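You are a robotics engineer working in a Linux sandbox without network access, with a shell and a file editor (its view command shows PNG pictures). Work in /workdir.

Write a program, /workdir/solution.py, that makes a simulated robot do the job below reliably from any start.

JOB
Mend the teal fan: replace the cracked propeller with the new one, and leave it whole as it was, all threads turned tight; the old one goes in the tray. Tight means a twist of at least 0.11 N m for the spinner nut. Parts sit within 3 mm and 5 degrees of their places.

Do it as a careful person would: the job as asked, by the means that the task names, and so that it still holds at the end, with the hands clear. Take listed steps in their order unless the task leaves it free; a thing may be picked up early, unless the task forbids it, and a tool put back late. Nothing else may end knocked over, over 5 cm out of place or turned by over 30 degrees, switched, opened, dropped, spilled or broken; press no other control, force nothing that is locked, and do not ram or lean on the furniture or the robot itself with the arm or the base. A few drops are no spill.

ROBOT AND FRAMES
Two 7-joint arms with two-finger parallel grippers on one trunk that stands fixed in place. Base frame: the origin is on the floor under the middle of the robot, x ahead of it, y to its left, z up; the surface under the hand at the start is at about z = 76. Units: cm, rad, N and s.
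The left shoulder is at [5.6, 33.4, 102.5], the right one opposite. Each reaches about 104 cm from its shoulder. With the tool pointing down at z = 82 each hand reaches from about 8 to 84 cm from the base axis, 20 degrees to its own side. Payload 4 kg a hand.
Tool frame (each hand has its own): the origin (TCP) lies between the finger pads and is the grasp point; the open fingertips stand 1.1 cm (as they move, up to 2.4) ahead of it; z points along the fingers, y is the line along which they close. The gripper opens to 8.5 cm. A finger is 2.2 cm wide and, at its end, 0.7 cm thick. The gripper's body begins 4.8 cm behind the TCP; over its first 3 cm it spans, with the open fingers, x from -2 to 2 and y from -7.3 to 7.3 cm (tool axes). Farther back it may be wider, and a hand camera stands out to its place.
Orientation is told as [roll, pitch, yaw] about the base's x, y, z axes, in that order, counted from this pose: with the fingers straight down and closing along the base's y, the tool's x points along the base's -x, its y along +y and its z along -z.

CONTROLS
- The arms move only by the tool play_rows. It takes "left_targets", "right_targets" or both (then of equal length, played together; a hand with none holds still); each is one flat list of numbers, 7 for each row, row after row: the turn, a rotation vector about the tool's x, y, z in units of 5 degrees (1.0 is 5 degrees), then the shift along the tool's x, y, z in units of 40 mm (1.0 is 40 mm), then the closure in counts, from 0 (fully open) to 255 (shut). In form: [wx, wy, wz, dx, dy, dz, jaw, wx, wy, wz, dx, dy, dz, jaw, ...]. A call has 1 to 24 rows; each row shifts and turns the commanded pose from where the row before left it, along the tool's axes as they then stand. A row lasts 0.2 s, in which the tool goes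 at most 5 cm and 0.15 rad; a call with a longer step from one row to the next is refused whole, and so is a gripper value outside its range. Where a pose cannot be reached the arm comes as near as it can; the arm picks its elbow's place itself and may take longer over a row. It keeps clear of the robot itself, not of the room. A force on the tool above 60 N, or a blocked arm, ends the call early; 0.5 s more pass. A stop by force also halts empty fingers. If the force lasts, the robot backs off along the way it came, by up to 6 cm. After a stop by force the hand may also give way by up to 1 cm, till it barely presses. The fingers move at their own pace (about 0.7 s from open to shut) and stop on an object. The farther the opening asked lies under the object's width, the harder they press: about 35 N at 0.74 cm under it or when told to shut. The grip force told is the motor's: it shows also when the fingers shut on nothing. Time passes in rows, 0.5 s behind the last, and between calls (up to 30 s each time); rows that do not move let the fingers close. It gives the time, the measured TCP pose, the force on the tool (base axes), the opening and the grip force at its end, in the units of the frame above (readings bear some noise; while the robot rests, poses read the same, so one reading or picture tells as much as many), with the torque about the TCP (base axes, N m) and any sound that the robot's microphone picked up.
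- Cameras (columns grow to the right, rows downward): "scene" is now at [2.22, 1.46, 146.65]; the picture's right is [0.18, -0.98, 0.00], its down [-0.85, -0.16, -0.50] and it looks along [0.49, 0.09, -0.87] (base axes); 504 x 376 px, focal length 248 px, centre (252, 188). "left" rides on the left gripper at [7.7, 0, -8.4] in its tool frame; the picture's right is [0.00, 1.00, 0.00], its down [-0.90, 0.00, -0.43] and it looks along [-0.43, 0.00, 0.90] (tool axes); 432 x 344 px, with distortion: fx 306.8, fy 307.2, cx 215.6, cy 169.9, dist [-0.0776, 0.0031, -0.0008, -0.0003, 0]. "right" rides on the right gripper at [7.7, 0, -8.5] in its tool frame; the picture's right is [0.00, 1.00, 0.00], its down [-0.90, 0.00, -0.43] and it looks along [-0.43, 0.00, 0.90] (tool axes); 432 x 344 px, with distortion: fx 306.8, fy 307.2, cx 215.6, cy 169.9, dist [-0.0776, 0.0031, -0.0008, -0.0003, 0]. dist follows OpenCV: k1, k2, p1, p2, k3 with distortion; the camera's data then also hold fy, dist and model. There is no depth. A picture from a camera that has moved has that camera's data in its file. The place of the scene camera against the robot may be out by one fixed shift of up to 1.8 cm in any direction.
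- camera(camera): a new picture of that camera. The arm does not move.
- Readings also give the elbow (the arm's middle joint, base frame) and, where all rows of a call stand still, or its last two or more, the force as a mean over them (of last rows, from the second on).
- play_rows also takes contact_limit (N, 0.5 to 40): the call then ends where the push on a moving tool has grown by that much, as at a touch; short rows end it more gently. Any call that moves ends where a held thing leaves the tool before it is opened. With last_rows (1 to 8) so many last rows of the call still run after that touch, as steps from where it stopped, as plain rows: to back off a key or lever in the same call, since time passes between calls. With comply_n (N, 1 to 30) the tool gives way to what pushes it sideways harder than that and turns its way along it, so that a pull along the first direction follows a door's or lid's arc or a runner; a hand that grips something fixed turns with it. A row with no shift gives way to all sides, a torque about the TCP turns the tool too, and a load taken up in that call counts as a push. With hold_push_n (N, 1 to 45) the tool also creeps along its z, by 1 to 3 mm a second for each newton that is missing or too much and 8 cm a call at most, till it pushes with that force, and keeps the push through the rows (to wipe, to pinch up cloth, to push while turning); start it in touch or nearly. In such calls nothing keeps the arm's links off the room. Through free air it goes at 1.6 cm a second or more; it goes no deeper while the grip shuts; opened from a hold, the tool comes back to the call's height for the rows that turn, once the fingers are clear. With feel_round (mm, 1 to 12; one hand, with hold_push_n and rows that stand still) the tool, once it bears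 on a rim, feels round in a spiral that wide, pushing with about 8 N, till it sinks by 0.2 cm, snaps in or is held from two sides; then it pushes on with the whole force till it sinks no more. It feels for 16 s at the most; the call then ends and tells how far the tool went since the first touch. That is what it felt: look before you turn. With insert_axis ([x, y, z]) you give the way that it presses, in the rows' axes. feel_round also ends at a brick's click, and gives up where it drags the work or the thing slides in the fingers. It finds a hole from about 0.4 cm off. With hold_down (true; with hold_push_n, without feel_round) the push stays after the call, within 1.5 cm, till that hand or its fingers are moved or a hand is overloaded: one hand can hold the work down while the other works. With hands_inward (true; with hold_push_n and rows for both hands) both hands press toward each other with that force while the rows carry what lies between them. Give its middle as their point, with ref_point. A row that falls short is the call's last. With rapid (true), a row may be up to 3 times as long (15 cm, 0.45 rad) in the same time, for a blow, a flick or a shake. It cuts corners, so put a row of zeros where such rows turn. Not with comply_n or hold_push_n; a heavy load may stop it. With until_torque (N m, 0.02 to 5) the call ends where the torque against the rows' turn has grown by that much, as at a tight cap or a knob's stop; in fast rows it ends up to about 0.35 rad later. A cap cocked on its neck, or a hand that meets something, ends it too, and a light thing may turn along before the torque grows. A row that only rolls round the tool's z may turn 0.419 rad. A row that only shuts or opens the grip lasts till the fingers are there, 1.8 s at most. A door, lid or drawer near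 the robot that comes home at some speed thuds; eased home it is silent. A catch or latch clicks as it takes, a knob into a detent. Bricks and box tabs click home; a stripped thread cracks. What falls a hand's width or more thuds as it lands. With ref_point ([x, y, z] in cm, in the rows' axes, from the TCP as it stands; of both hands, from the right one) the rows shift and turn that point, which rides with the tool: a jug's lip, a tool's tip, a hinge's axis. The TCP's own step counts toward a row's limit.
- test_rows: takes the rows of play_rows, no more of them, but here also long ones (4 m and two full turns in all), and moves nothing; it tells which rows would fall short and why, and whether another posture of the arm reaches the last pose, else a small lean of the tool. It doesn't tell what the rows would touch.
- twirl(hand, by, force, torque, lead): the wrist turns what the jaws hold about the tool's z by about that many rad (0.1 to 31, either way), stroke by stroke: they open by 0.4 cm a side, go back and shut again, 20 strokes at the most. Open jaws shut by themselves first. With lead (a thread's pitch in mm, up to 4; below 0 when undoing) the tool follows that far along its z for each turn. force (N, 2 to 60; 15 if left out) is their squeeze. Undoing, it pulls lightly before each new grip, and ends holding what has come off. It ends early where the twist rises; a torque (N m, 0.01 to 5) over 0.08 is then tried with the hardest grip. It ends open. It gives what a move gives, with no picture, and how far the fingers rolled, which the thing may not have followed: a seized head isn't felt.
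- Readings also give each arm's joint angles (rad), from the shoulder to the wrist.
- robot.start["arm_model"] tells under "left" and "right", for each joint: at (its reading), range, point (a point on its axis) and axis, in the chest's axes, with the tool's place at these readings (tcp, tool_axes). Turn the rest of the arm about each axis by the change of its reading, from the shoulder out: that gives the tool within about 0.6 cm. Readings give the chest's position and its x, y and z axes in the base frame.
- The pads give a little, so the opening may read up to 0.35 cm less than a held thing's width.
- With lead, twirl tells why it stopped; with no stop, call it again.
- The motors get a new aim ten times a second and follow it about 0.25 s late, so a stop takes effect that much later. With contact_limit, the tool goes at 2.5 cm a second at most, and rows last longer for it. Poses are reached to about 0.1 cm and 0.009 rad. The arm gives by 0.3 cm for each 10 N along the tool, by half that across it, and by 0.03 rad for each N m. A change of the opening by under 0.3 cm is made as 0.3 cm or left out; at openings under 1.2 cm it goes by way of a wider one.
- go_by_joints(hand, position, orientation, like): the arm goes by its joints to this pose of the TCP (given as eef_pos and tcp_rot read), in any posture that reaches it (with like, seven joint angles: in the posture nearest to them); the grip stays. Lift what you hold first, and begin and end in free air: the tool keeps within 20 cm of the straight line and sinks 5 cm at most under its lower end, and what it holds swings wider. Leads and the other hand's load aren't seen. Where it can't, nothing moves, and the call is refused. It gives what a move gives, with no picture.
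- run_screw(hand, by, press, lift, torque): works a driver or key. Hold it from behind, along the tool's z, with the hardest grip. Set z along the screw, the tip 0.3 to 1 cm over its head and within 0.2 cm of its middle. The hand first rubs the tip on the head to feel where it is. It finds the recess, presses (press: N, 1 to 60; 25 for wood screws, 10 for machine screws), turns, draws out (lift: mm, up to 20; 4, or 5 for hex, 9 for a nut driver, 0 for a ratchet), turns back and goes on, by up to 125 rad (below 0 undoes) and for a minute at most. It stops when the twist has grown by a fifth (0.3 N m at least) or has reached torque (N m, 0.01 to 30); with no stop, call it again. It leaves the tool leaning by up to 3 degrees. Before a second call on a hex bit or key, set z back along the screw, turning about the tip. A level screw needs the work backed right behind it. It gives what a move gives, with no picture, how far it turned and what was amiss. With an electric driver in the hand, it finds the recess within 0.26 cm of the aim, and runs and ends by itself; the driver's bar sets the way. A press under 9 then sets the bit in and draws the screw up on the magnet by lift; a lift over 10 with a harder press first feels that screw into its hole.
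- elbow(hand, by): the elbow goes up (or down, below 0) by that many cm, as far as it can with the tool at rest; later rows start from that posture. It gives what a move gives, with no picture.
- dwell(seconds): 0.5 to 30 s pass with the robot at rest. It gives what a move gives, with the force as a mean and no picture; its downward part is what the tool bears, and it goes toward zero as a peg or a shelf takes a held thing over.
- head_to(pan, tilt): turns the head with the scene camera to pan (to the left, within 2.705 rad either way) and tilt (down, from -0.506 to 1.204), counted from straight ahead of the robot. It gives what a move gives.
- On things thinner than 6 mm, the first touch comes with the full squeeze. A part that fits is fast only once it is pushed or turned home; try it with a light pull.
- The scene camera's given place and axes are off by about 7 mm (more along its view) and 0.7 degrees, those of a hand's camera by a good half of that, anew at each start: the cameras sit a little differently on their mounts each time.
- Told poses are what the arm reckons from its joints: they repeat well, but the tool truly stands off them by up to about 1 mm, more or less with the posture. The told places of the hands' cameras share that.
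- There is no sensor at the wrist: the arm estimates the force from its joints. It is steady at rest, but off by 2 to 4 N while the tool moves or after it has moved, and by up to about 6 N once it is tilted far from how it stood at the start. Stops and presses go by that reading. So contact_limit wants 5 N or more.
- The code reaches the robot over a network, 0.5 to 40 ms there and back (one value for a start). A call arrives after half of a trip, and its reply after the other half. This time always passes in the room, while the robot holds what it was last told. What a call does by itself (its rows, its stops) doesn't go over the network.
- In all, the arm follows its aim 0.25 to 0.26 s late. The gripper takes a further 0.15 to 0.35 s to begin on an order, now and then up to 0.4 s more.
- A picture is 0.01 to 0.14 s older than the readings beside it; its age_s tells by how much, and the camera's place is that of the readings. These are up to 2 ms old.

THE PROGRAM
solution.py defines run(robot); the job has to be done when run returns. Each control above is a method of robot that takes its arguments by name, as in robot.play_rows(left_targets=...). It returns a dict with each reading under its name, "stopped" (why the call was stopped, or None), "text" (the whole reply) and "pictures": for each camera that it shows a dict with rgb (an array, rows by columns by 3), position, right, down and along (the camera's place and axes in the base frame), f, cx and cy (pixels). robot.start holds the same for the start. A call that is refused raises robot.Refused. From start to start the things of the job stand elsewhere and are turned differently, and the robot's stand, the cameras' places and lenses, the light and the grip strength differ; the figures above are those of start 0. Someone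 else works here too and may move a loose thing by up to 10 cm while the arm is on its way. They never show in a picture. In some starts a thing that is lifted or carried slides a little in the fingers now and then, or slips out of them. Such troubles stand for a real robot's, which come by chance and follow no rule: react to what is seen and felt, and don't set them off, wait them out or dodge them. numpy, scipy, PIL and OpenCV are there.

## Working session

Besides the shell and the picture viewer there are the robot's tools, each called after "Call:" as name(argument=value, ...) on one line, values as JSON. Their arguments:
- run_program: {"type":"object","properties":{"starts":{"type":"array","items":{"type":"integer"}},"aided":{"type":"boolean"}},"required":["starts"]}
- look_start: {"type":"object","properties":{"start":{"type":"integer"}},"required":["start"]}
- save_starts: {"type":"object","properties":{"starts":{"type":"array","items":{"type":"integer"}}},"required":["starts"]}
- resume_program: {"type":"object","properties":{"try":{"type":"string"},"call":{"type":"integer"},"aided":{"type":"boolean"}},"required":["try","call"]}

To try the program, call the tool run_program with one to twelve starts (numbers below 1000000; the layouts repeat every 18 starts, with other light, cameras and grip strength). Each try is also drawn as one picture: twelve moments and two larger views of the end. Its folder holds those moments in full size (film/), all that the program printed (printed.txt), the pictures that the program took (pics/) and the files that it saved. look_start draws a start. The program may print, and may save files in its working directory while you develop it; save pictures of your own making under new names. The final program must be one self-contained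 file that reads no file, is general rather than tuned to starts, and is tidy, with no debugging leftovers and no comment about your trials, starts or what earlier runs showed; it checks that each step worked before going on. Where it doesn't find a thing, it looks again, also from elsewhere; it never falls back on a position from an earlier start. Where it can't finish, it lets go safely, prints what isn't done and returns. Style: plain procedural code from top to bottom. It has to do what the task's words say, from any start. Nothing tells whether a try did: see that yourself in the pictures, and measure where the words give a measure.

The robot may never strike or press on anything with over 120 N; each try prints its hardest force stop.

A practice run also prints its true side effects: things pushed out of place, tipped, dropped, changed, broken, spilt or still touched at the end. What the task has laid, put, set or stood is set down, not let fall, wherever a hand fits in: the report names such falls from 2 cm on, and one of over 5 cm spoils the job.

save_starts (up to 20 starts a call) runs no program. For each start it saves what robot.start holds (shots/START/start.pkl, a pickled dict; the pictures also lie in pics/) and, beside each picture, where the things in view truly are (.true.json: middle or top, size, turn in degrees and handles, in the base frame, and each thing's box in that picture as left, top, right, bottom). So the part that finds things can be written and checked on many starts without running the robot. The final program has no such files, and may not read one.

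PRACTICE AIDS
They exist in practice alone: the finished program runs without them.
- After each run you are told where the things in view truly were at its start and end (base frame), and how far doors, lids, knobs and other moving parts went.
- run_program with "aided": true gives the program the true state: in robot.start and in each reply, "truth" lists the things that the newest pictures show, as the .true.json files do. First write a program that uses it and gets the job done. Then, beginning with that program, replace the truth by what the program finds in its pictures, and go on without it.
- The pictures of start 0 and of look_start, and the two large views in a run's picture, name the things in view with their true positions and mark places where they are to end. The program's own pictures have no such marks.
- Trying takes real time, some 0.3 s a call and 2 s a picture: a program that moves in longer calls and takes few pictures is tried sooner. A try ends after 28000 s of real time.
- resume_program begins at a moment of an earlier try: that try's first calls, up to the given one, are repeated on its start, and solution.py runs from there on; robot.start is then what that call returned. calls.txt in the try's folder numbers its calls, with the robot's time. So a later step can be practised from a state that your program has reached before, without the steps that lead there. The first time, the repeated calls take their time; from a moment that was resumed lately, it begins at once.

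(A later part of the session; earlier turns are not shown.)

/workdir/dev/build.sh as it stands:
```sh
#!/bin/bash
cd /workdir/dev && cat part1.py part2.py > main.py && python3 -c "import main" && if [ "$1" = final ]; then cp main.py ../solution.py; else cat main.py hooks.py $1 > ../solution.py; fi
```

Call:
resume_program(try="038_start93", call=132, aided=true)

```text
start 93: the program ran to its end; ended at 373 s after 51 calls; force stops 0; side effects: none; picture: runs/040_start93/film.png
truly, at the start (base frame, cm): teal fan middle [40.7, -15.8, 84.8], turned -83.0 degrees; new propeller middle [34.9, -46.8, 77.5], turned -146.0 degrees; wire dome middle [40.7, -15.8, 94.5], turned -83.0 degrees; push-on clip middle [52.4, -14.3, 93.3], turned -83.0 degrees; push-on clip middle [32.1, -5.8, 93.3], turned -83.0 degrees; push-on clip middle [34.9, -27.6, 93.3], turned -83.0 degrees; cracked propeller middle [39.9, -16.8, 90.7], turned -83.0 degrees; tray top [31.2, 19.6, 76.4], turned -89.0 degrees; test block lid middle [52.2, 25.0, 79.0], turned to -0.0 degrees (shut 0.0, open 100.0); teal fan leaflet middle [71.6, -1.6, 89.3], turned -90.0 degrees; quick-connect test block middle [53.0, 25.0, 78.1], turned -90.0 degrees; tray middle [31.2, 19.6, 77.7], turned -89.0 degrees
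truly, at the end (base frame, cm): teal fan middle [40.7, -15.8, 84.8], turned -83.0 degrees; new propeller middle [44.9, -64.5, 77.5], turned -141.0 degrees; wire dome middle [35.0, -83.3, 78.7], turned -82.0 degrees; spinner nut middle [39.8, -15.9, 93.4], turned -83.0 degrees; push-on clip middle [52.5, -42.3, 76.9], turned -15.0 degrees; push-on clip middle [50.2, -52.9, 76.9], turned -77.0 degrees; push-on clip middle [50.8, -48.4, 76.9], turned -83.0 degrees; cracked propeller middle [39.9, -16.9, 90.7], turned -83.0 degrees; tray top [31.2, 19.6, 76.4], turned -89.0 degrees; new white capacitor middle [48.1, 48.7, 76.9], turned -70.0 degrees; new black capacitor middle [55.3, 51.9, 76.9], turned -20.0 degrees; test block lid middle [52.2, 25.0, 79.0], turned to -0.0 degrees (shut 0.0, open 100.0); capacitor meter middle [58.0, 60.0, 78.3], turned -90.0 degrees; red motor lead middle [70.5, -49.7, 83.2]; quick-connect test block middle [53.0, 25.0, 78.1], turned -90.0 degrees; taped splice middle [66.4, -60.7, 76.5], turned -90.0 degrees
truly, parts that move: test block lid turns from 0 (shut) to 100 (open) degrees: -0 at the start, -0 to -0 on the way, -0 at the end; fan head turns from 0 (shut) to 35 (open) degrees: 0.1 at the start, 0.1 to 0.1 on the way, 0.1 at the end; fan rotor turns from 0 (shut) to 360 (open) degrees: -0 at the start, -0 to -0 on the way, -0 at the end
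[316s #24] RESULT True
[316s #25] true [35.0, -83.3, 78.7] tilt 0
[354s #43] True
```

```bash
cd /workdir/dev; cp part1.py part1_v10.py; cp part2.py part2_v10.py; ./build.sh x10.py
```

```text
(no output)
```

Call:
run_program(starts=[97,98,99,100,101,102,103,104], aided=true)

```text
start 97: the program ran to its end; ended at 1579 s after 728 calls; force stops 0; side effects: none; picture: runs/041_start97/film.png
truly, at the start (base frame, cm): teal fan middle [34.6, -21.4, 84.8], turned -96.0 degrees; new propeller middle [40.6, -51.3, 77.5], turned 1.0 degrees; wire dome middle [34.6, -21.4, 94.5], turned -96.0 degrees; spinner nut middle [33.6, -21.3, 93.4], turned -96.0 degrees; push-on clip middle [46.3, -22.6, 93.3], turned -96.0 degrees; push-on clip middle [28.4, -9.7, 93.3], turned -96.0 degrees; push-on clip middle [26.2, -31.6, 93.3], turned -96.0 degrees; cracked propeller middle [33.5, -22.3, 90.7], turned -96.0 degrees; tray top [32.5, 9.3, 76.4], turned -90.0 degrees; tray middle [32.5, 9.3, 77.7], turned -90.0 degrees; red motor lead middle [70.5, -54.7, 83.2]; fan head middle [76.9, -55.4, 86.1], turned to 0.1 degrees (shut 0.0, open 35.0); taped splice middle [66.4, -65.7, 76.5], turned -90.0 degrees; test block lid middle [52.2, 20.0, 79.0], turned to -0.0 degrees (shut 0.0, open 100.0); teal fan leaflet middle [71.3, -8.5, 89.3], turned -92.0 degrees; quick-connect test block middle [53.0, 20.0, 78.1], turned -90.0 degrees
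truly, at the end (base frame, cm): 
truly, parts that move: fan head turns from 0 (shut) to 35 (open) degrees: 0.1 at the start, 0.1 to 0.1 on the way, 0.1 at the end; test block lid turns from 0 (shut) to 100 (open) degrees: -0 at the start, -0 to -0 on the way, -0 at the end; fan rotor turns from 0 (shut) to 360 (open) degrees: -0 at the start, -0 to -0 on the way, -0 at the end; lower loop-side guard clip turns from 0 (shut) to 80 (open) degrees: 80 at the start, 80 to 80 on the way, 80 at the end
[164s #72] FORCED far clip r 22 [([17.6, -20.3, 0.9], 82), ([-5.3, 11.6, 17.3], 0), ([-7.5, -10.3, 17.3], 0)]
[164s #72] Setback: the far clip has slipped out of the fingers
[588s #270] FORCED dome r 54 [([1.1, -57.1, 2.7], 0)]
[588s #270] Setback: the dome has slipped out of the fingers
[1039s #382] FORCED new propeller r 11 [([10.4, -27.7, 1.5], 180)]
[1039s #382] Setback: the new propeller has slipped out of the fingers
[1089s #405] Setback: the new propeller has slipped out of the fingers
[1166s #447] Setback: the new propeller doesn't go on
[1298s #538] Setback: the new propeller doesn't go on
[1431s #629] Setback: the new propeller doesn't go on
[1559s #720] Setback: the new propeller doesn't go on
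[1579s #728] Not done: fit the new propeller; tighten the spinner nut; put the dome back; click on the far clip; click on the right clip; click on the left clip; check the closed fan

start 98: the program ran to its end; ended at 1405 s after 462 calls; force stops 0; side effects: none; picture: runs/041_start98/film.png
truly, at the start (base frame, cm): teal fan middle [40.6, -0.7, 84.8], turned -98.0 degrees; new propeller middle [40.5, -31.7, 77.5], turned -122.0 degrees; wire dome middle [40.6, -0.7, 94.5], turned -98.0 degrees; spinner nut middle [39.7, -0.5, 93.4], turned -98.0 degrees; push-on clip middle [52.3, -2.2, 93.3], turned -98.0 degrees; push-on clip middle [34.8, 11.2, 93.3], turned -98.0 degrees; push-on clip middle [31.9, -10.6, 93.3], turned -98.0 degrees; cracked propeller middle [39.6, -1.5, 90.7], turned -98.0 degrees; tray top [37.0, 31.4, 76.4], turned -84.0 degrees; tray middle [37.0, 31.4, 77.7], turned -84.0 degrees; test block lid middle [57.3, 40.0, 79.0], turned to -0.0 degrees (shut 0.0, open 100.0); quick-connect test block middle [58.0, 40.0, 78.1], turned -90.0 degrees; teal fan leaflet middle [76.0, 11.3, 89.3], turned -90.0 degrees
truly, at the end (base frame, cm): teal fan middle [40.6, -0.7, 84.8], turned -97.0 degrees; new propeller middle [39.6, -1.5, 90.7], turned -96.0 degrees; wire dome middle [40.6, -0.7, 94.5], turned -98.0 degrees; push-on clip middle [52.3, -2.2, 93.3], turned -109.0 degrees; push-on clip middle [34.8, 11.2, 93.3], turned -98.0 degrees; push-on clip middle [32.0, -10.6, 93.3], turned 111.0 degrees; cracked propeller middle [37.3, 32.4, 77.9], turned 107.0 degrees; tray top [37.0, 31.4, 76.4], turned -84.0 degrees; test block lid middle [57.3, 40.0, 79.0], turned to -0.0 degrees (shut 0.0, open 100.0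); quick-connect test block middle [58.0, 40.0, 78.1], turned -90.0 degrees; tray middle [37.0, 31.4, 77.7], turned -84.0 degrees; new white capacitor middle [53.1, 63.7, 76.9], turned -70.0 degrees; red motor lead middle [75.5, -34.7, 83.2]; new black capacitor middle [60.3, 66.9, 76.9], turned -20.0 degrees; taped splice middle [71.4, -45.7, 76.5], turned -90.0 degrees
truly, parts that move: test block lid turns from 0 (shut) to 100 (open) degrees: -0 at the start, -0 to -0 on the way, -0 at the end; fan head turns from 0 (shut) to 35 (open) degrees: 0.1 at the start, 0.1 to 0.1 on the way, 0.1 at the end; fan rotor turns from 0 (shut) to 360 (open) degrees: -0 at the start, -0 to -0 on the way, -0 at the end
[189s #89] FORCED right clip r 16 [([18.3, -22.3, 0.9], 0), ([-4.9, 11.8, 17.3], 0), ([-2.4, -12.6, 0.9], 0)]
[189s #89] Setback: the right clip has slipped out of the fingers
[652s #199] FORCED spinner nut r 17 [([12.5, -17.2, 1.1], 0)]
[652s #199] Setback: the spinner nut has slipped out of the fingers
[725s #236] FORCED cracked propeller r 14 [([-5.0, 25.3, 2.8], 166)]
[725s #236] Setback: the cracked propeller has slipped out of the fingers
[1404s #462] The fan is mended.

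start 99: the program ran to its end; ended at 1428 s after 672 calls; force stops 0; side effects: none; picture: runs/041_start99/film.png
truly, at the start (base frame, cm): teal fan middle [47.7, -13.6, 84.8], turned -74.0 degrees; new propeller middle [46.6, -42.8, 77.5], turned -177.0 degrees; wire dome middle [47.7, -13.6, 94.5], turned -74.0 degrees; spinner nut middle [46.8, -13.8, 93.4], turned -74.0 degrees; push-on clip middle [59.0, -10.4, 93.3], turned -74.0 degrees; push-on clip middle [37.7, -5.0, 93.3], turned -74.0 degrees; push-on clip middle [43.7, -26.2, 93.3], turned -74.0 degrees; cracked propeller middle [47.1, -14.8, 90.7], turned -74.0 degrees; tray top [42.1, 17.1, 76.4], turned -93.0 degrees; tray middle [42.1, 17.1, 77.7], turned -93.0 degrees; test block lid middle [62.2, 25.0, 79.0], turned to -0.0 degrees (shut 0.0, open 100.0); quick-connect test block middle [63.0, 25.0, 78.1], turned -90.0 degrees
truly, at the end (base frame, cm): 
truly, parts that move: test block lid turns from 0 (shut) to 100 (open) degrees: -0 at the start, -0 to -0 on the way, -0 at the end; fan head turns from 0 (shut) to 35 (open) degrees: 0.1 at the start, 0.1 to 0.1 on the way, 0.1 at the end; fan rotor turns from 0 (shut) to 360 (open) degrees: -0 at the start, -0 to -0 on the way, -0 at the end
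[277s #125] FORCED dome r 35 [([-3.2, -37.9, 3.7], 5)]
[277s #125] Setback: the dome has slipped out of the fingers
[694s #217] FORCED cracked propeller r 8 [([-1.2, 8.3, 17.5], 6)]
[694s #217] Setback: the cracked propeller has slipped out of the fingers
[858s #294] FORCED new propeller r 15 [([-12.5, -27.8, 1.5], 180)]
[858s #294] Setback: the new propeller has slipped out of the fingers
[999s #389] Setback: the new propeller doesn't go on
[1133s #480] Setback: the new propeller doesn't go on
[1270s #571] Setback: the new propeller doesn't go on
[1406s #662] Setback: the new propeller doesn't go on
[1428s #672] Not done: fit the new propeller; tighten the spinner nut; put the dome back; click on the far clip; click on the right clip; click on the left clip; check the closed fan

start 100: the program ran to its end; ended at 1513 s after 534 calls; force stops 0; side effects: none; picture: runs/041_start100/film.png
truly, at the start (base frame, cm): teal fan middle [35.8, -13.1, 84.8], turned -111.0 degrees; new propeller middle [39.7, -49.9, 77.5], turned 28.0 degrees; wire dome middle [35.8, -13.2, 94.5], turned -111.0 degrees; push-on clip middle [46.8, -17.3, 93.3], turned -111.0 degrees; push-on clip middle [32.9, -0.3, 93.3], turned -111.0 degrees; push-on clip middle [25.1, -20.8, 93.3], turned -111.0 degrees; cracked propeller middle [34.6, -13.7, 90.7], turned -111.0 degrees; tray top [32.8, 17.8, 76.4], turned -93.0 degrees; test block lid middle [52.2, 25.0, 79.0], turned to -0.0 degrees (shut 0.0, open 100.0); tray middle [32.8, 17.8, 77.7], turned -93.0 degrees; quick-connect test block middle [53.0, 25.0, 78.1], turned -90.0 degrees; teal fan leaflet middle [72.0, -1.2, 89.3], turned -90.0 degrees; red motor lead middle [70.5, -49.7, 83.2]
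truly, at the end (base frame, cm): teal fan middle [35.8, -13.1, 84.8], turned -111.0 degrees; new propeller middle [35.9, -12.7, 90.7], turned 11.0 degrees; wire dome middle [35.9, -13.1, 94.5], turned -111.0 degrees; push-on clip middle [46.8, -17.3, 93.3], turned 54.0 degrees; push-on clip middle [33.0, -0.3, 93.3], turned -111.0 degrees; push-on clip middle [25.1, -20.8, 93.3], turned 14.0 degrees; cracked propeller middle [32.6, 16.6, 77.9], turned -111.0 degrees; tray top [32.8, 17.8, 76.4], turned -93.0 degrees; new white capacitor middle [48.1, 48.7, 76.9], turned -70.0 degrees; new black capacitor middle [55.3, 51.9, 76.9], turned -20.0 degrees; test block lid middle [52.2, 25.0, 79.0], turned to -0.0 degrees (shut 0.0, open 100.0); red motor lead middle [70.5, -49.7, 83.2]; capacitor meter middle [58.0, 60.0, 78.3], turned -90.0 degrees; quick-connect test block middle [53.0, 25.0, 78.1], turned -90.0 degrees; fan head middle [76.9, -50.4, 86.1], turned to 0.1 degrees (shut 0.0, open 35.0); taped splice middle [66.4, -60.7, 76.5], turned -90.0 degrees
truly, parts that move: test block lid turns from 0 (shut) to 100 (open) degrees: -0 at the start, -0 to -0 on the way, -0 at the end; fan head turns from 0 (shut) to 35 (open) degrees: 0.1 at the start, 0.1 to 0.1 on the way, 0.1 at the end; fan rotor turns from 0 (shut) to 360 (open) degrees: -0 at the start, -0 to -0 on the way, -0 at the end
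[158s #71] FORCED far clip r 18 [([13.9, -15.2, 0.9], 0), ([-2.1, 12.5, 17.3], 0), ([-9.8, -8.1, 17.3], 0)]
[158s #71] Setback: the far clip has slipped out of the fingers
[250s #117] FORCED right clip r 18 [([-2.1, 12.5, 17.3], 0), ([6.9, -16.9, 0.9], 0)]
[250s #117] Setback: the right clip has slipped out of the fingers
[390s #182] FORCED dome r 47 [([1.0, -50.1, 4.2], 8)]
[390s #182] Setback: the dome has slipped out of the fingers
[869s #304] FORCED new propeller r 35 [([4.5, -32.1, 1.5], 0)]
[869s #304] Setback: the new propeller has slipped out of the fingers
[980s #359] FORCED spinner nut r 21 [([4.2, -18.1, 1.1], 0)]
[980s #359] Setback: the spinner nut has slipped out of the fingers
[1513s #534] The fan is mended.

start 101: the program ran to its end; ended at 1932 s after 699 calls; force stops 0; side effects: none; picture: runs/041_start101/film.png
truly, at the start (base frame, cm): teal fan middle [39.1, -7.2, 84.8], turned -93.0 degrees; new propeller middle [37.6, -43.1, 77.5], turned 40.0 degrees; wire dome middle [39.1, -7.2, 94.5], turned -93.0 degrees; spinner nut middle [38.2, -7.2, 93.4], turned -93.0 degrees; push-on clip middle [50.9, -7.8, 93.3], turned -93.0 degrees; push-on clip middle [32.4, 4.2, 93.3], turned -93.0 degrees; push-on clip middle [31.3, -17.8, 93.3], turned -93.0 degrees; cracked propeller middle [38.1, -8.1, 90.7], turned -93.0 degrees; tray top [32.4, 19.5, 76.4], turned -92.0 degrees; tray middle [32.4, 19.5, 77.7], turned -92.0 degrees; test block lid middle [52.3, 30.0, 79.0], turned to -0.0 degrees (shut 0.0, open 100.0); quick-connect test block middle [53.0, 30.0, 78.1], turned -90.0 degrees; teal fan leaflet middle [71.8, 0.1, 89.3], turned -90.0 degrees
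truly, at the end (base frame, cm): teal fan middle [39.1, -7.3, 84.8], turned -93.0 degrees; new propeller middle [39.0, -6.8, 90.7], turned 26.0 degrees; wire dome middle [39.1, -7.2, 94.5], turned -93.0 degrees; push-on clip middle [50.8, -7.9, 93.3], turned 85.0 degrees; push-on clip middle [32.4, 4.1, 93.3], turned 118.0 degrees; push-on clip middle [31.2, -17.8, 93.3], turned -93.0 degrees; cracked propeller middle [32.5, 18.5, 77.9], turned -93.0 degrees; tray top [32.4, 19.5, 76.4], turned -92.0 degrees; new white capacitor middle [48.1, 53.7, 76.9], turned -70.0 degrees; test block lid middle [52.3, 30.0, 79.0], turned to -0.0 degrees (shut 0.0, open 100.0); new black capacitor middle [55.3, 56.9, 76.9], turned -20.0 degrees; quick-connect test block middle [53.0, 30.0, 78.1], turned -90.0 degrees; red motor lead middle [70.5, -44.7, 83.2]; capacitor meter middle [58.0, 65.0, 78.3], turned -90.0 degrees; fan head middle [76.9, -45.4, 86.1], turned to 0.1 degrees (shut 0.0, open 35.0); taped splice middle [66.4, -55.7, 76.5], turned -90.0 degrees
truly, parts that move: test block lid turns from 0 (shut) to 100 (open) degrees: -0 at the start, -0 to -0 on the way, -0 at the end; fan head turns from 0 (shut) to 35 (open) degrees: 0.1 at the start, 0.1 to 0.1 on the way, 0.1 at the end; fan rotor turns from 0 (shut) to 360 (open) degrees: -0 at the start, -0 to -0 on the way, -0 at the end
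[225s #109] FORCED left clip r 9 [([4.0, -22.6, 0.9], 0), ([10.6, -25.5, 0.9], 82), ([10.0, -28.1, 0.9], 0)]
[225s #109] Setback: the left clip has slipped out of the fingers
[472s #203] FORCED dome r 59 [([-1.6, -62.3, 2.7], 0)]
[472s #203] Setback: the dome has slipped out of the fingers
[970s #340] FORCED spinner nut r 5 [([3.5, -5.4, 16.1], 1)]
[970s #340] Setback: the spinner nut has slipped out of the fingers
[1407s #461] FORCED far clip r 12 [([15.6, -0.1, 0.9], 82), ([10.1, -28.1, 0.9], 0)]
[1407s #461] Setback: the far clip has slipped out of the fingers
[1932s #699] The fan is mended.

start 102: the program ran to its end; ended at 1715 s after 611 calls; force stops 0; side effects: none; picture: runs/041_start102/film.png
truly, at the start (base frame, cm): teal fan middle [43.4, -18.4, 84.8], turned -80.0 degrees; new propeller middle [45.5, -48.7, 77.5], turned 44.0 degrees; wire dome middle [43.4, -18.4, 94.5], turned -80.0 degrees; push-on clip middle [55.0, -16.3, 93.3], turned -80.0 degrees; push-on clip middle [34.3, -8.9, 93.3], turned -80.0 degrees; push-on clip middle [38.2, -30.5, 93.3], turned -80.0 degrees; cracked propeller middle [42.7, -19.5, 90.7], turned -80.0 degrees; tray top [37.4, 9.8, 76.4], turned -94.0 degrees; teal fan leaflet middle [76.9, -5.6, 89.3], turned -90.0 degrees; test block lid middle [57.2, 20.0, 79.0], turned to -0.0 degrees (shut 0.0, open 100.0); quick-connect test block middle [58.0, 20.0, 78.1], turned -90.0 degrees; tray middle [37.4, 9.8, 77.7], turned -94.0 degrees
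truly, at the end (base frame, cm): teal fan middle [43.4, -18.4, 84.8], turned -80.0 degrees; new propeller middle [43.3, -18.0, 90.7], turned 38.0 degrees; wire dome middle [43.4, -18.3, 94.5], turned -80.0 degrees; push-on clip middle [55.0, -16.3, 93.3], turned -65.0 degrees; push-on clip middle [57.9, -50.1, 76.9], turned 169.0 degrees; push-on clip middle [38.2, -30.5, 93.3], turned -79.0 degrees; cracked propeller middle [37.0, 8.9, 77.9], turned -131.0 degrees; tray top [37.4, 9.8, 76.4], turned -94.0 degrees; meter test key middle [55.8, 55.0, 79.8], slid to -0.0 (shut 0.0, open 0.2); new white capacitor middle [53.1, 43.7, 76.9], turned -70.0 degrees; new black capacitor middle [60.3, 46.9, 76.9], turned -20.0 degrees; capacitor meter middle [63.0, 55.0, 78.3], turned -90.0 degrees; red motor lead middle [75.5, -54.7, 83.2]; test block lid middle [57.2, 20.0, 79.0], turned to -0.0 degrees (shut 0.0, open 100.0); quick-connect test block middle [58.0, 20.0, 78.1], turned -90.0 degrees; taped splice middle [71.4, -65.7, 76.5], turned -90.0 degrees
truly, parts that move: test block lid turns from 0 (shut) to 100 (open) degrees: -0 at the start, -0 to -0 on the way, -0 at the end; meter test key slides from 0 (shut) to 2 (open) mm: -0 at the start, -0 to -0 on the way, -0 at the end; fan head turns from 0 (shut) to 35 (open) degrees: 0.1 at the start, 0.1 to 0.1 on the way, 0.1 at the end; fan rotor turns from 0 (shut) to 360 (open) degrees: -0 at the start, -0 to -0 on the way, -0 at the end
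[581s #169] FORCED spinner nut r 18 [([1.8, -14.4, 1.1], 180)]
[581s #169] Setback: the spinner nut has slipped out of the fingers
[844s #287] FORCED cracked propeller r 25 [([-3.8, 24.9, 3.1], 13)]
[844s #287] Setback: the cracked propeller has slipped out of the fingers
[1387s #451] FORCED far clip r 26 [([14.7, -16.9, 0.9], 0)]
[1387s #451] Setback: the far clip has slipped out of the fingers
[1537s #529] FORCED left clip r 26 [([12.5, 2.2, 17.3], 0), ([-5.4, -25.8, 0.9], 82), ([-4.3, -12.0, 17.3], 0)]
[1537s #529] Setback: the left clip has slipped out of the fingers
[1602s #557] Setback: the right hand fell short of [ 58. -51.  82.]
[1604s #558] Setback: the right hand fell short of [ 58. -50.  88.]
[1605s #559] Setback: the right hand fell short of [ 58. -50.  92.]
[1606s #560] Setback: the right hand fell short of [ 58. -50.  95.]
[1607s #561] Setback: the right hand fell short of [ 58. -50.  97.]
[1608s #562] Setback: the right hand fell short of [ 58. -50.  99.]
[1609s #563] Setback: the right hand fell short of [ 58. -50. 101.]
[1610s #564] Setback: the right hand fell short of [ 58. -49. 104.]
[1633s #575] Setback: the right hand fell short of [ 58. -50.  84.]
[1658s #587] Setback: the right hand fell short of [ 58. -50.  84.]
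[1684s #599] Setback: the right hand fell short of [ 58. -50.  84.]
[1715s #611] Not done: click on the left clip

start 103: the program ran to its end; ended at 1416 s after 475 calls; force stops 0; side effects: none; picture: runs/041_start103/film.png
truly, at the start (base frame, cm): teal fan middle [49.6, -10.9, 84.8], turned -86.0 degrees; new propeller middle [42.0, -40.5, 77.5], turned -49.0 degrees; wire dome middle [49.7, -10.9, 94.5], turned -86.0 degrees; spinner nut middle [48.7, -11.0, 93.4], turned -86.0 degrees; push-on clip middle [61.4, -10.2, 93.3], turned -86.0 degrees; push-on clip middle [41.7, -0.4, 93.3], turned -86.0 degrees; push-on clip middle [43.1, -22.4, 93.3], turned -86.0 degrees; cracked propeller middle [48.8, -12.0, 90.7], turned -86.0 degrees; tray top [37.3, 23.5, 76.4], turned -87.0 degrees; tray middle [37.3, 23.5, 77.7], turned -87.0 degrees; test block lid middle [57.3, 30.0, 79.0], turned to -0.0 degrees (shut 0.0, open 100.0); quick-connect test block middle [58.0, 30.0, 78.1], turned -90.0 degrees; teal fan leaflet middle [76.1, -0.2, 89.3], turned -89.0 degrees
truly, at the end (base frame, cm): teal fan middle [49.6, -10.9, 84.8], turned -86.0 degrees; new propeller middle [48.8, -12.0, 90.7], turned -86.0 degrees; wire dome middle [49.7, -11.0, 94.5], turned -86.0 degrees; push-on clip middle [61.4, -10.1, 93.3], turned -87.0 degrees; push-on clip middle [41.6, -0.5, 93.3], turned -87.0 degrees; push-on clip middle [43.1, -22.4, 93.3], turned -86.0 degrees; cracked propeller middle [37.1, 22.1, 77.9], turned -121.0 degrees; tray top [37.3, 23.5, 76.4], turned -87.0 degrees; new white capacitor middle [53.1, 53.7, 76.9], turned -70.0 degrees; test block lid middle [57.3, 30.0, 79.0], turned to -0.0 degrees (shut 0.0,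 open 100.0); new black capacitor middle [60.3, 56.9, 76.9], turned -20.0 degrees; quick-connect test block middle [58.0, 30.0, 78.1], turned -90.0 degrees; tray middle [37.3, 23.5, 77.7], turned -87.0 degrees; red motor lead middle [75.5, -44.7, 83.2]; capacitor meter middle [63.0, 65.0, 78.3], turned -90.0 degrees; taped splice middle [71.4, -55.7, 76.5], turned -90.0 degrees
truly, parts that move: test block lid turns from 0 (shut) to 100 (open) degrees: -0 at the start, -0 to -0 on the way, -0 at the end; fan head turns from 0 (shut) to 35 (open) degrees: 0.1 at the start, 0.1 to 0.1 on the way, 0.1 at the end; fan rotor turns from 0 (shut) to 360 (open) degrees: -0 at the start, -0 to -0 on the way, -0 at the end
[643s #197] FORCED cracked propeller r 26 [([-10.6, 28.9, 3.3], 15)]
[643s #197] Setback: the cracked propeller has slipped out of the fingers
[802s #270] FORCED new propeller r 2 [([0.5, -3.4, 15.3], 13)]
[802s #270] Setback: the new propeller has slipped out of the fingers
[1416s #475] The fan is mended.

start 104: the program ran to its end; ended at 1834 s after 655 calls; force stops 0; side effects: none; picture: runs/041_start104/film.png
truly, at the start (base frame, cm): teal fan middle [43.6, -2.6, 84.8], turned -105.0 degrees; new propeller middle [37.3, -32.1, 77.5], turned -112.0 degrees; wire dome middle [43.6, -2.6, 94.5], turned -105.0 degrees; spinner nut middle [42.7, -2.4, 93.4], turned -105.0 degrees; push-on clip middle [39.5, 9.9, 93.3], turned -105.0 degrees; push-on clip middle [33.7, -11.4, 93.3], turned -105.0 degrees; cracked propeller middle [42.5, -3.3, 90.7], turned -105.0 degrees; tray top [37.0, 28.6, 76.4], turned -94.0 degrees
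truly, at the end (base frame, cm): teal fan middle [43.5, -2.7, 84.8], turned -106.0 degrees; new propeller middle [42.3, -3.4, 90.7], turned -104.0 degrees; wire dome middle [43.5, -2.6, 94.5], turned -106.0 degrees; push-on clip middle [39.5, 9.9, 93.3], turned -106.0 degrees; push-on clip middle [33.4, -11.2, 93.3], turned 57.0 degrees; cracked propeller middle [37.1, 26.9, 77.9], turned -98.0 degrees; tray top [37.1, 28.6, 76.4], turned -94.0 degrees; test block lid middle [57.3, 35.0, 79.0], turned to -0.0 degrees (shut 0.0, open 100.0); new white capacitor middle [53.1, 58.7, 76.9], turned -70.0 degrees; quick-connect test block middle [58.0, 35.0, 78.1], turned -90.0 degrees; tray middle [37.1, 28.6, 77.7], turned -94.0 degrees; new black capacitor middle [60.3, 61.9, 76.9], turned -20.0 degrees; red motor lead middle [75.5, -39.7, 83.2]; taped splice middle [71.4, -50.7, 76.5], turned -90.0 degrees
truly, parts that move: test block lid turns from 0 (shut) to 100 (open) degrees: -0 at the start, -0 to -0 on the way, -0 at the end; fan head turns from 0 (shut) to 35 (open) degrees: 0.1 at the start, 0.1 to 0.1 on the way, 0.1 at the end; fan rotor turns from 0 (shut) to 360 (open) degrees: -0 at the start, -0 to -0 on the way, -0 at the end
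[578s #167] FORCED spinner nut r 20 [([17.0, -21.9, 1.1], 180)]
[578s #167] Setback: the spinner nut has slipped out of the fingers
[790s #264] FORCED cracked propeller r 18 [([-4.7, 23.3, 3.5], 17)]
[790s #264] Setback: the cracked propeller has slipped out of the fingers
[835s #283] Setback: the cracked propeller has slipped out of the fingers
[943s #325] Setback: the fingers didn't close on the cracked propeller
[1110s #400] FORCED new propeller r 5 [([-1.5, -4.9, 15.5], 15)]
[1110s #400] Setback: the new propeller has slipped out of the fingers
[1637s #565] Setback: the right clip isn't where it was
[1834s #655] The fan is mended.
```

```bash
cd /workdir; awk '/FORCED left clip/{f=1} f' runs/041_start102/log.txt | sed -n 3,24p | cut -c1-330; echo; awk '/FORCED new prop/{f=1} f' runs/041_start99/log.txt | sed -n 3,16p | cut -c1-230; tail -5 runs/041_start99/log.txt | cut -c1-200
```

```text
    [1554s #537] locate left clip 126_right_locate [ 36.8  -44.19  76.  ] tri 0.66 true [37.1, -44.3, 76.9] tilt 82
    [1566s #542] look_closely left clip 128_right_look_closely (array([ 37.09, -44.07,  76.  ,   0.  ,   0.  ,   4.96]), 'on its side') true [37.1, -44.3, 76.9] tilt 82
    [1586s #550] free_place left clip [ 58.   -50.05]
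    [1597s #553] play_rows right [57.98, -49.93, 78.58] [-0.01, -0.002, -1.875] w 1.89 F [0.8, 0.1, 1.9] stopped in row 15 (right hand): touch 
    [1600s #555] fetch left clip [ 57.98 -49.96  75.93]
    [1602s #557] play_rows right [57.89, -50.34, 82.84] [-0.002, 0.286, -1.873] w 4.23 F [-2.1, 2.2, 2.1] right hand out of reach, approached as far as the arm can: row 4 (row 4: joint 1 at its end (1 is at the shoulder); short by 0.3 cm and 0.105 rad) 
    [1602s #557] tip_over RAISED 128_right_look_closely score 0.45
[1602s #557] Setback: the right hand fell short of [ 58. -51.  82.]
    [1604s #558] play_rows right [57.89, -50.27, 86.71] [0.002, 0.284, -1.874] w 4.23 F [0.6, 2.2, 1.5] right hand out of reach, approached as far as the arm can: row 4 (row 4: joint 1 at its end (1 is at the shoulder); short by 1.2 cm and 0.0 rad) 
[1604s #558] Setback: the right hand fell short of [ 58. -50.  88.]
    [1605s #559] play_rows right [57.9, -49.99, 89.82] [-0.002, 0.279, -1.868] w 4.23 F [-0.3, 1.0, 0.9] right hand out of reach, approached as far as the arm can: row 3 (row 3: joint 1 at its end (1 is at the shoulder); short by 0.7 cm and 0.017 rad) 
[1605s #559] Setback: the right hand fell short of [ 58. -50.  92.]
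    [1606s #560] play_rows right [57.86, -49.9, 92.28] [-0.002, 0.279, -1.868] w 4.23 F [-0.1, 0.8, 1.4] right hand out of reach, approached as far as the arm can: row 3 (row 3: joint 1 at its end (1 is at the shoulder); short by 1.3 cm and 0.0 rad) 
[1606s #560] Setback: the right hand fell short of [ 58. -50.  95.]
    [1607s #561] play_rows right [57.92, -49.73, 93.72] [0.007, 0.277, -1.855] w 4.23 F [1.2, 1.8, -0.4] right hand out of reach, approached as far as the arm can: row 2 (row 2: joint 1 at its end (1 is at the shoulder); short by 1.1 cm and 0.0 rad) 
[1607s #561] Setback: the right hand fell short of [ 58. -50.  97.]
    [1608s #562] play_rows right [57.83, -49.51, 96.18] [0.009, 0.267, -1.857] w 4.23 F [-0.4, 3.0, 0.5] right hand out of reach, approached as far as the arm can: row 3 (row 3: joint 1, 6 at its end (1 is at the shoulder); short by 1.3 cm and 0.0 rad) 
[1608s #562] Setback: the right hand fell short of [ 58. -50.  99.]
    [1609s #563] play_rows right [57.73, -49.31, 98.65] [0.01, 0.267, -1.857] w 4.23 F [1.1, 2.0, 0.4] right hand out of reach, approached as far as the arm can: row 3 (row 3: joint 1, 6 at its end (1 is at the shoulder); short by 1.3 cm and 0.0 rad) 
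[1609s #563] Setback: the right hand fell short of [ 58. -50. 101.]
    [1610s #564] play_rows right [57.63, -49.14, 101.18] [0.017, 0.263, -1.855] w 4.23 F [0.0, 0.4, -0.4] right hand out of reach, approached as far as the arm can: row 3 (row 3: joint 1, 6 at its end (1 is at the shoulder); short by 1.3 cm and 0.0 rad) 
[1610s #564] Setback: the right hand fell short of [ 58. -49. 104.]

    [876s #305] locate new propeller 077_right_locate [ 35.32 -42.02  76.  ] tri 0.8 true [34.3, -41.7, 77.5] tilt 180
    [887s #307] pin_down new propeller 078_right_look_closely score 0.85 pose [ 35.14 -42.12  76.  ] err [-0.06 -0.07  0.  ] yawerr -1.0 tilt 180
    [887s #307] look_closely new propeller 078_right_look_closely (array([ 35.14, -42.12,  76.  ,   0.  ,   0.  ,   0.61]), 'upright') true [34.3, -41.7, 77.5] tilt 180
    [900s #314] measure_fan right 080_right_measure_fan score 0.76 fan [ 46.82 -13.87] 15.97 err [ 0.06 -0.  ] -0.0 tilt 0
    [910s #318] pin_down new propeller 081_right_reach_for score 0.85 pose [ 35.14 -42.14  76.  ] err [-0.07 -0.1   0.  ] yawerr -1.0 tilt 180
    [917s #322] look_in_hand 082_right_look_in_hand score 0.66 good False in hand [-0.42  0.    4.81] pose [ 35.03 -42.44  76.  ] err [-0.08 -0.42  1.5 ] yawerr -3.0 tilt 171
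    [922s #324] look_in_hand 083_right_look_in_hand score 0.7 good True in hand [-0.47  0.02  4.81] pose [ 46.81 -13.95  95.74] err [-0.06 -0.43  1.54] yawerr -3.9 tilt 171
    [925s #326] play_rows right [47.08, -13.51, 98.25] [0.005, 0.007, -2.204] w 3.84 F [-0.9, 0.1, 1.2] stopped in row 6 (right hand): touch 
    [926s #327] play_rows right [47.09, -13.49, 98.24] [0.01, 0.007, -2.211] w 3.84 F [-0.4, -0.6, 1.2] stopped in row 4 (right hand): touch 
    [928s #329] look_in_hand 084_right_look_in_hand score 0.71 good True in hand [-0.48  0.01  4.81] pose [ 46.82 -13.88  94.23] err [-0.04 -0.45  1.43] yawerr -3.3 tilt 172
    [931s #331] play_rows right [47.23, -13.51, 98.25] [0.01, 0.007, -2.211] w 3.84 F [1.1, 0.7, 0.6] stopped in row 5 (right hand): touch 
    [932s #332] play_rows right [47.24, -13.51, 98.25] [0.011, 0.005, -2.212] w 3.84 F [1.1, 0.2, 1.0] stopped in row 4 (right hand): touch 
    [934s #334] look_in_hand 085_right_look_in_hand score 0.72 good True in hand [-0.44  0.03  4.81] pose [ 47.   -13.88  94.22] err [-0.07 -0.44  1.42] yawerr -3.3 tilt 172
    [937s #336] play_rows right [47.17, -13.37, 98.25] [0.01, 0.007, -2.211] w 3.84 F [-0.1, 0.7, 0.3] stopped in row 5 (right hand): touch 
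    [1406s #662] free_place new propeller [ 56.5  -59.38]
    [1417s #665] play_rows right [56.77, -59.13, 80.79] [0.005, -0.005, -2.403] w 3.84 F [-1.1, 1.2, 0.3] stopped in row 15 (right hand): touch 
    [1420s #668] pin_down new propeller 154_right_set_down score 0.84 pose [ 56.44 -59.28  76.  ] err [-0.1  -0.13  1.  ] yawerr 0.0 tilt 172
[1420s #668] STEP withdraw []
[1428s #672] Not done: fit the new propeller; tighten the spinner nut; put the dome back; click on the far clip; click on the right clip; click on the left clip; check the closed fan
```

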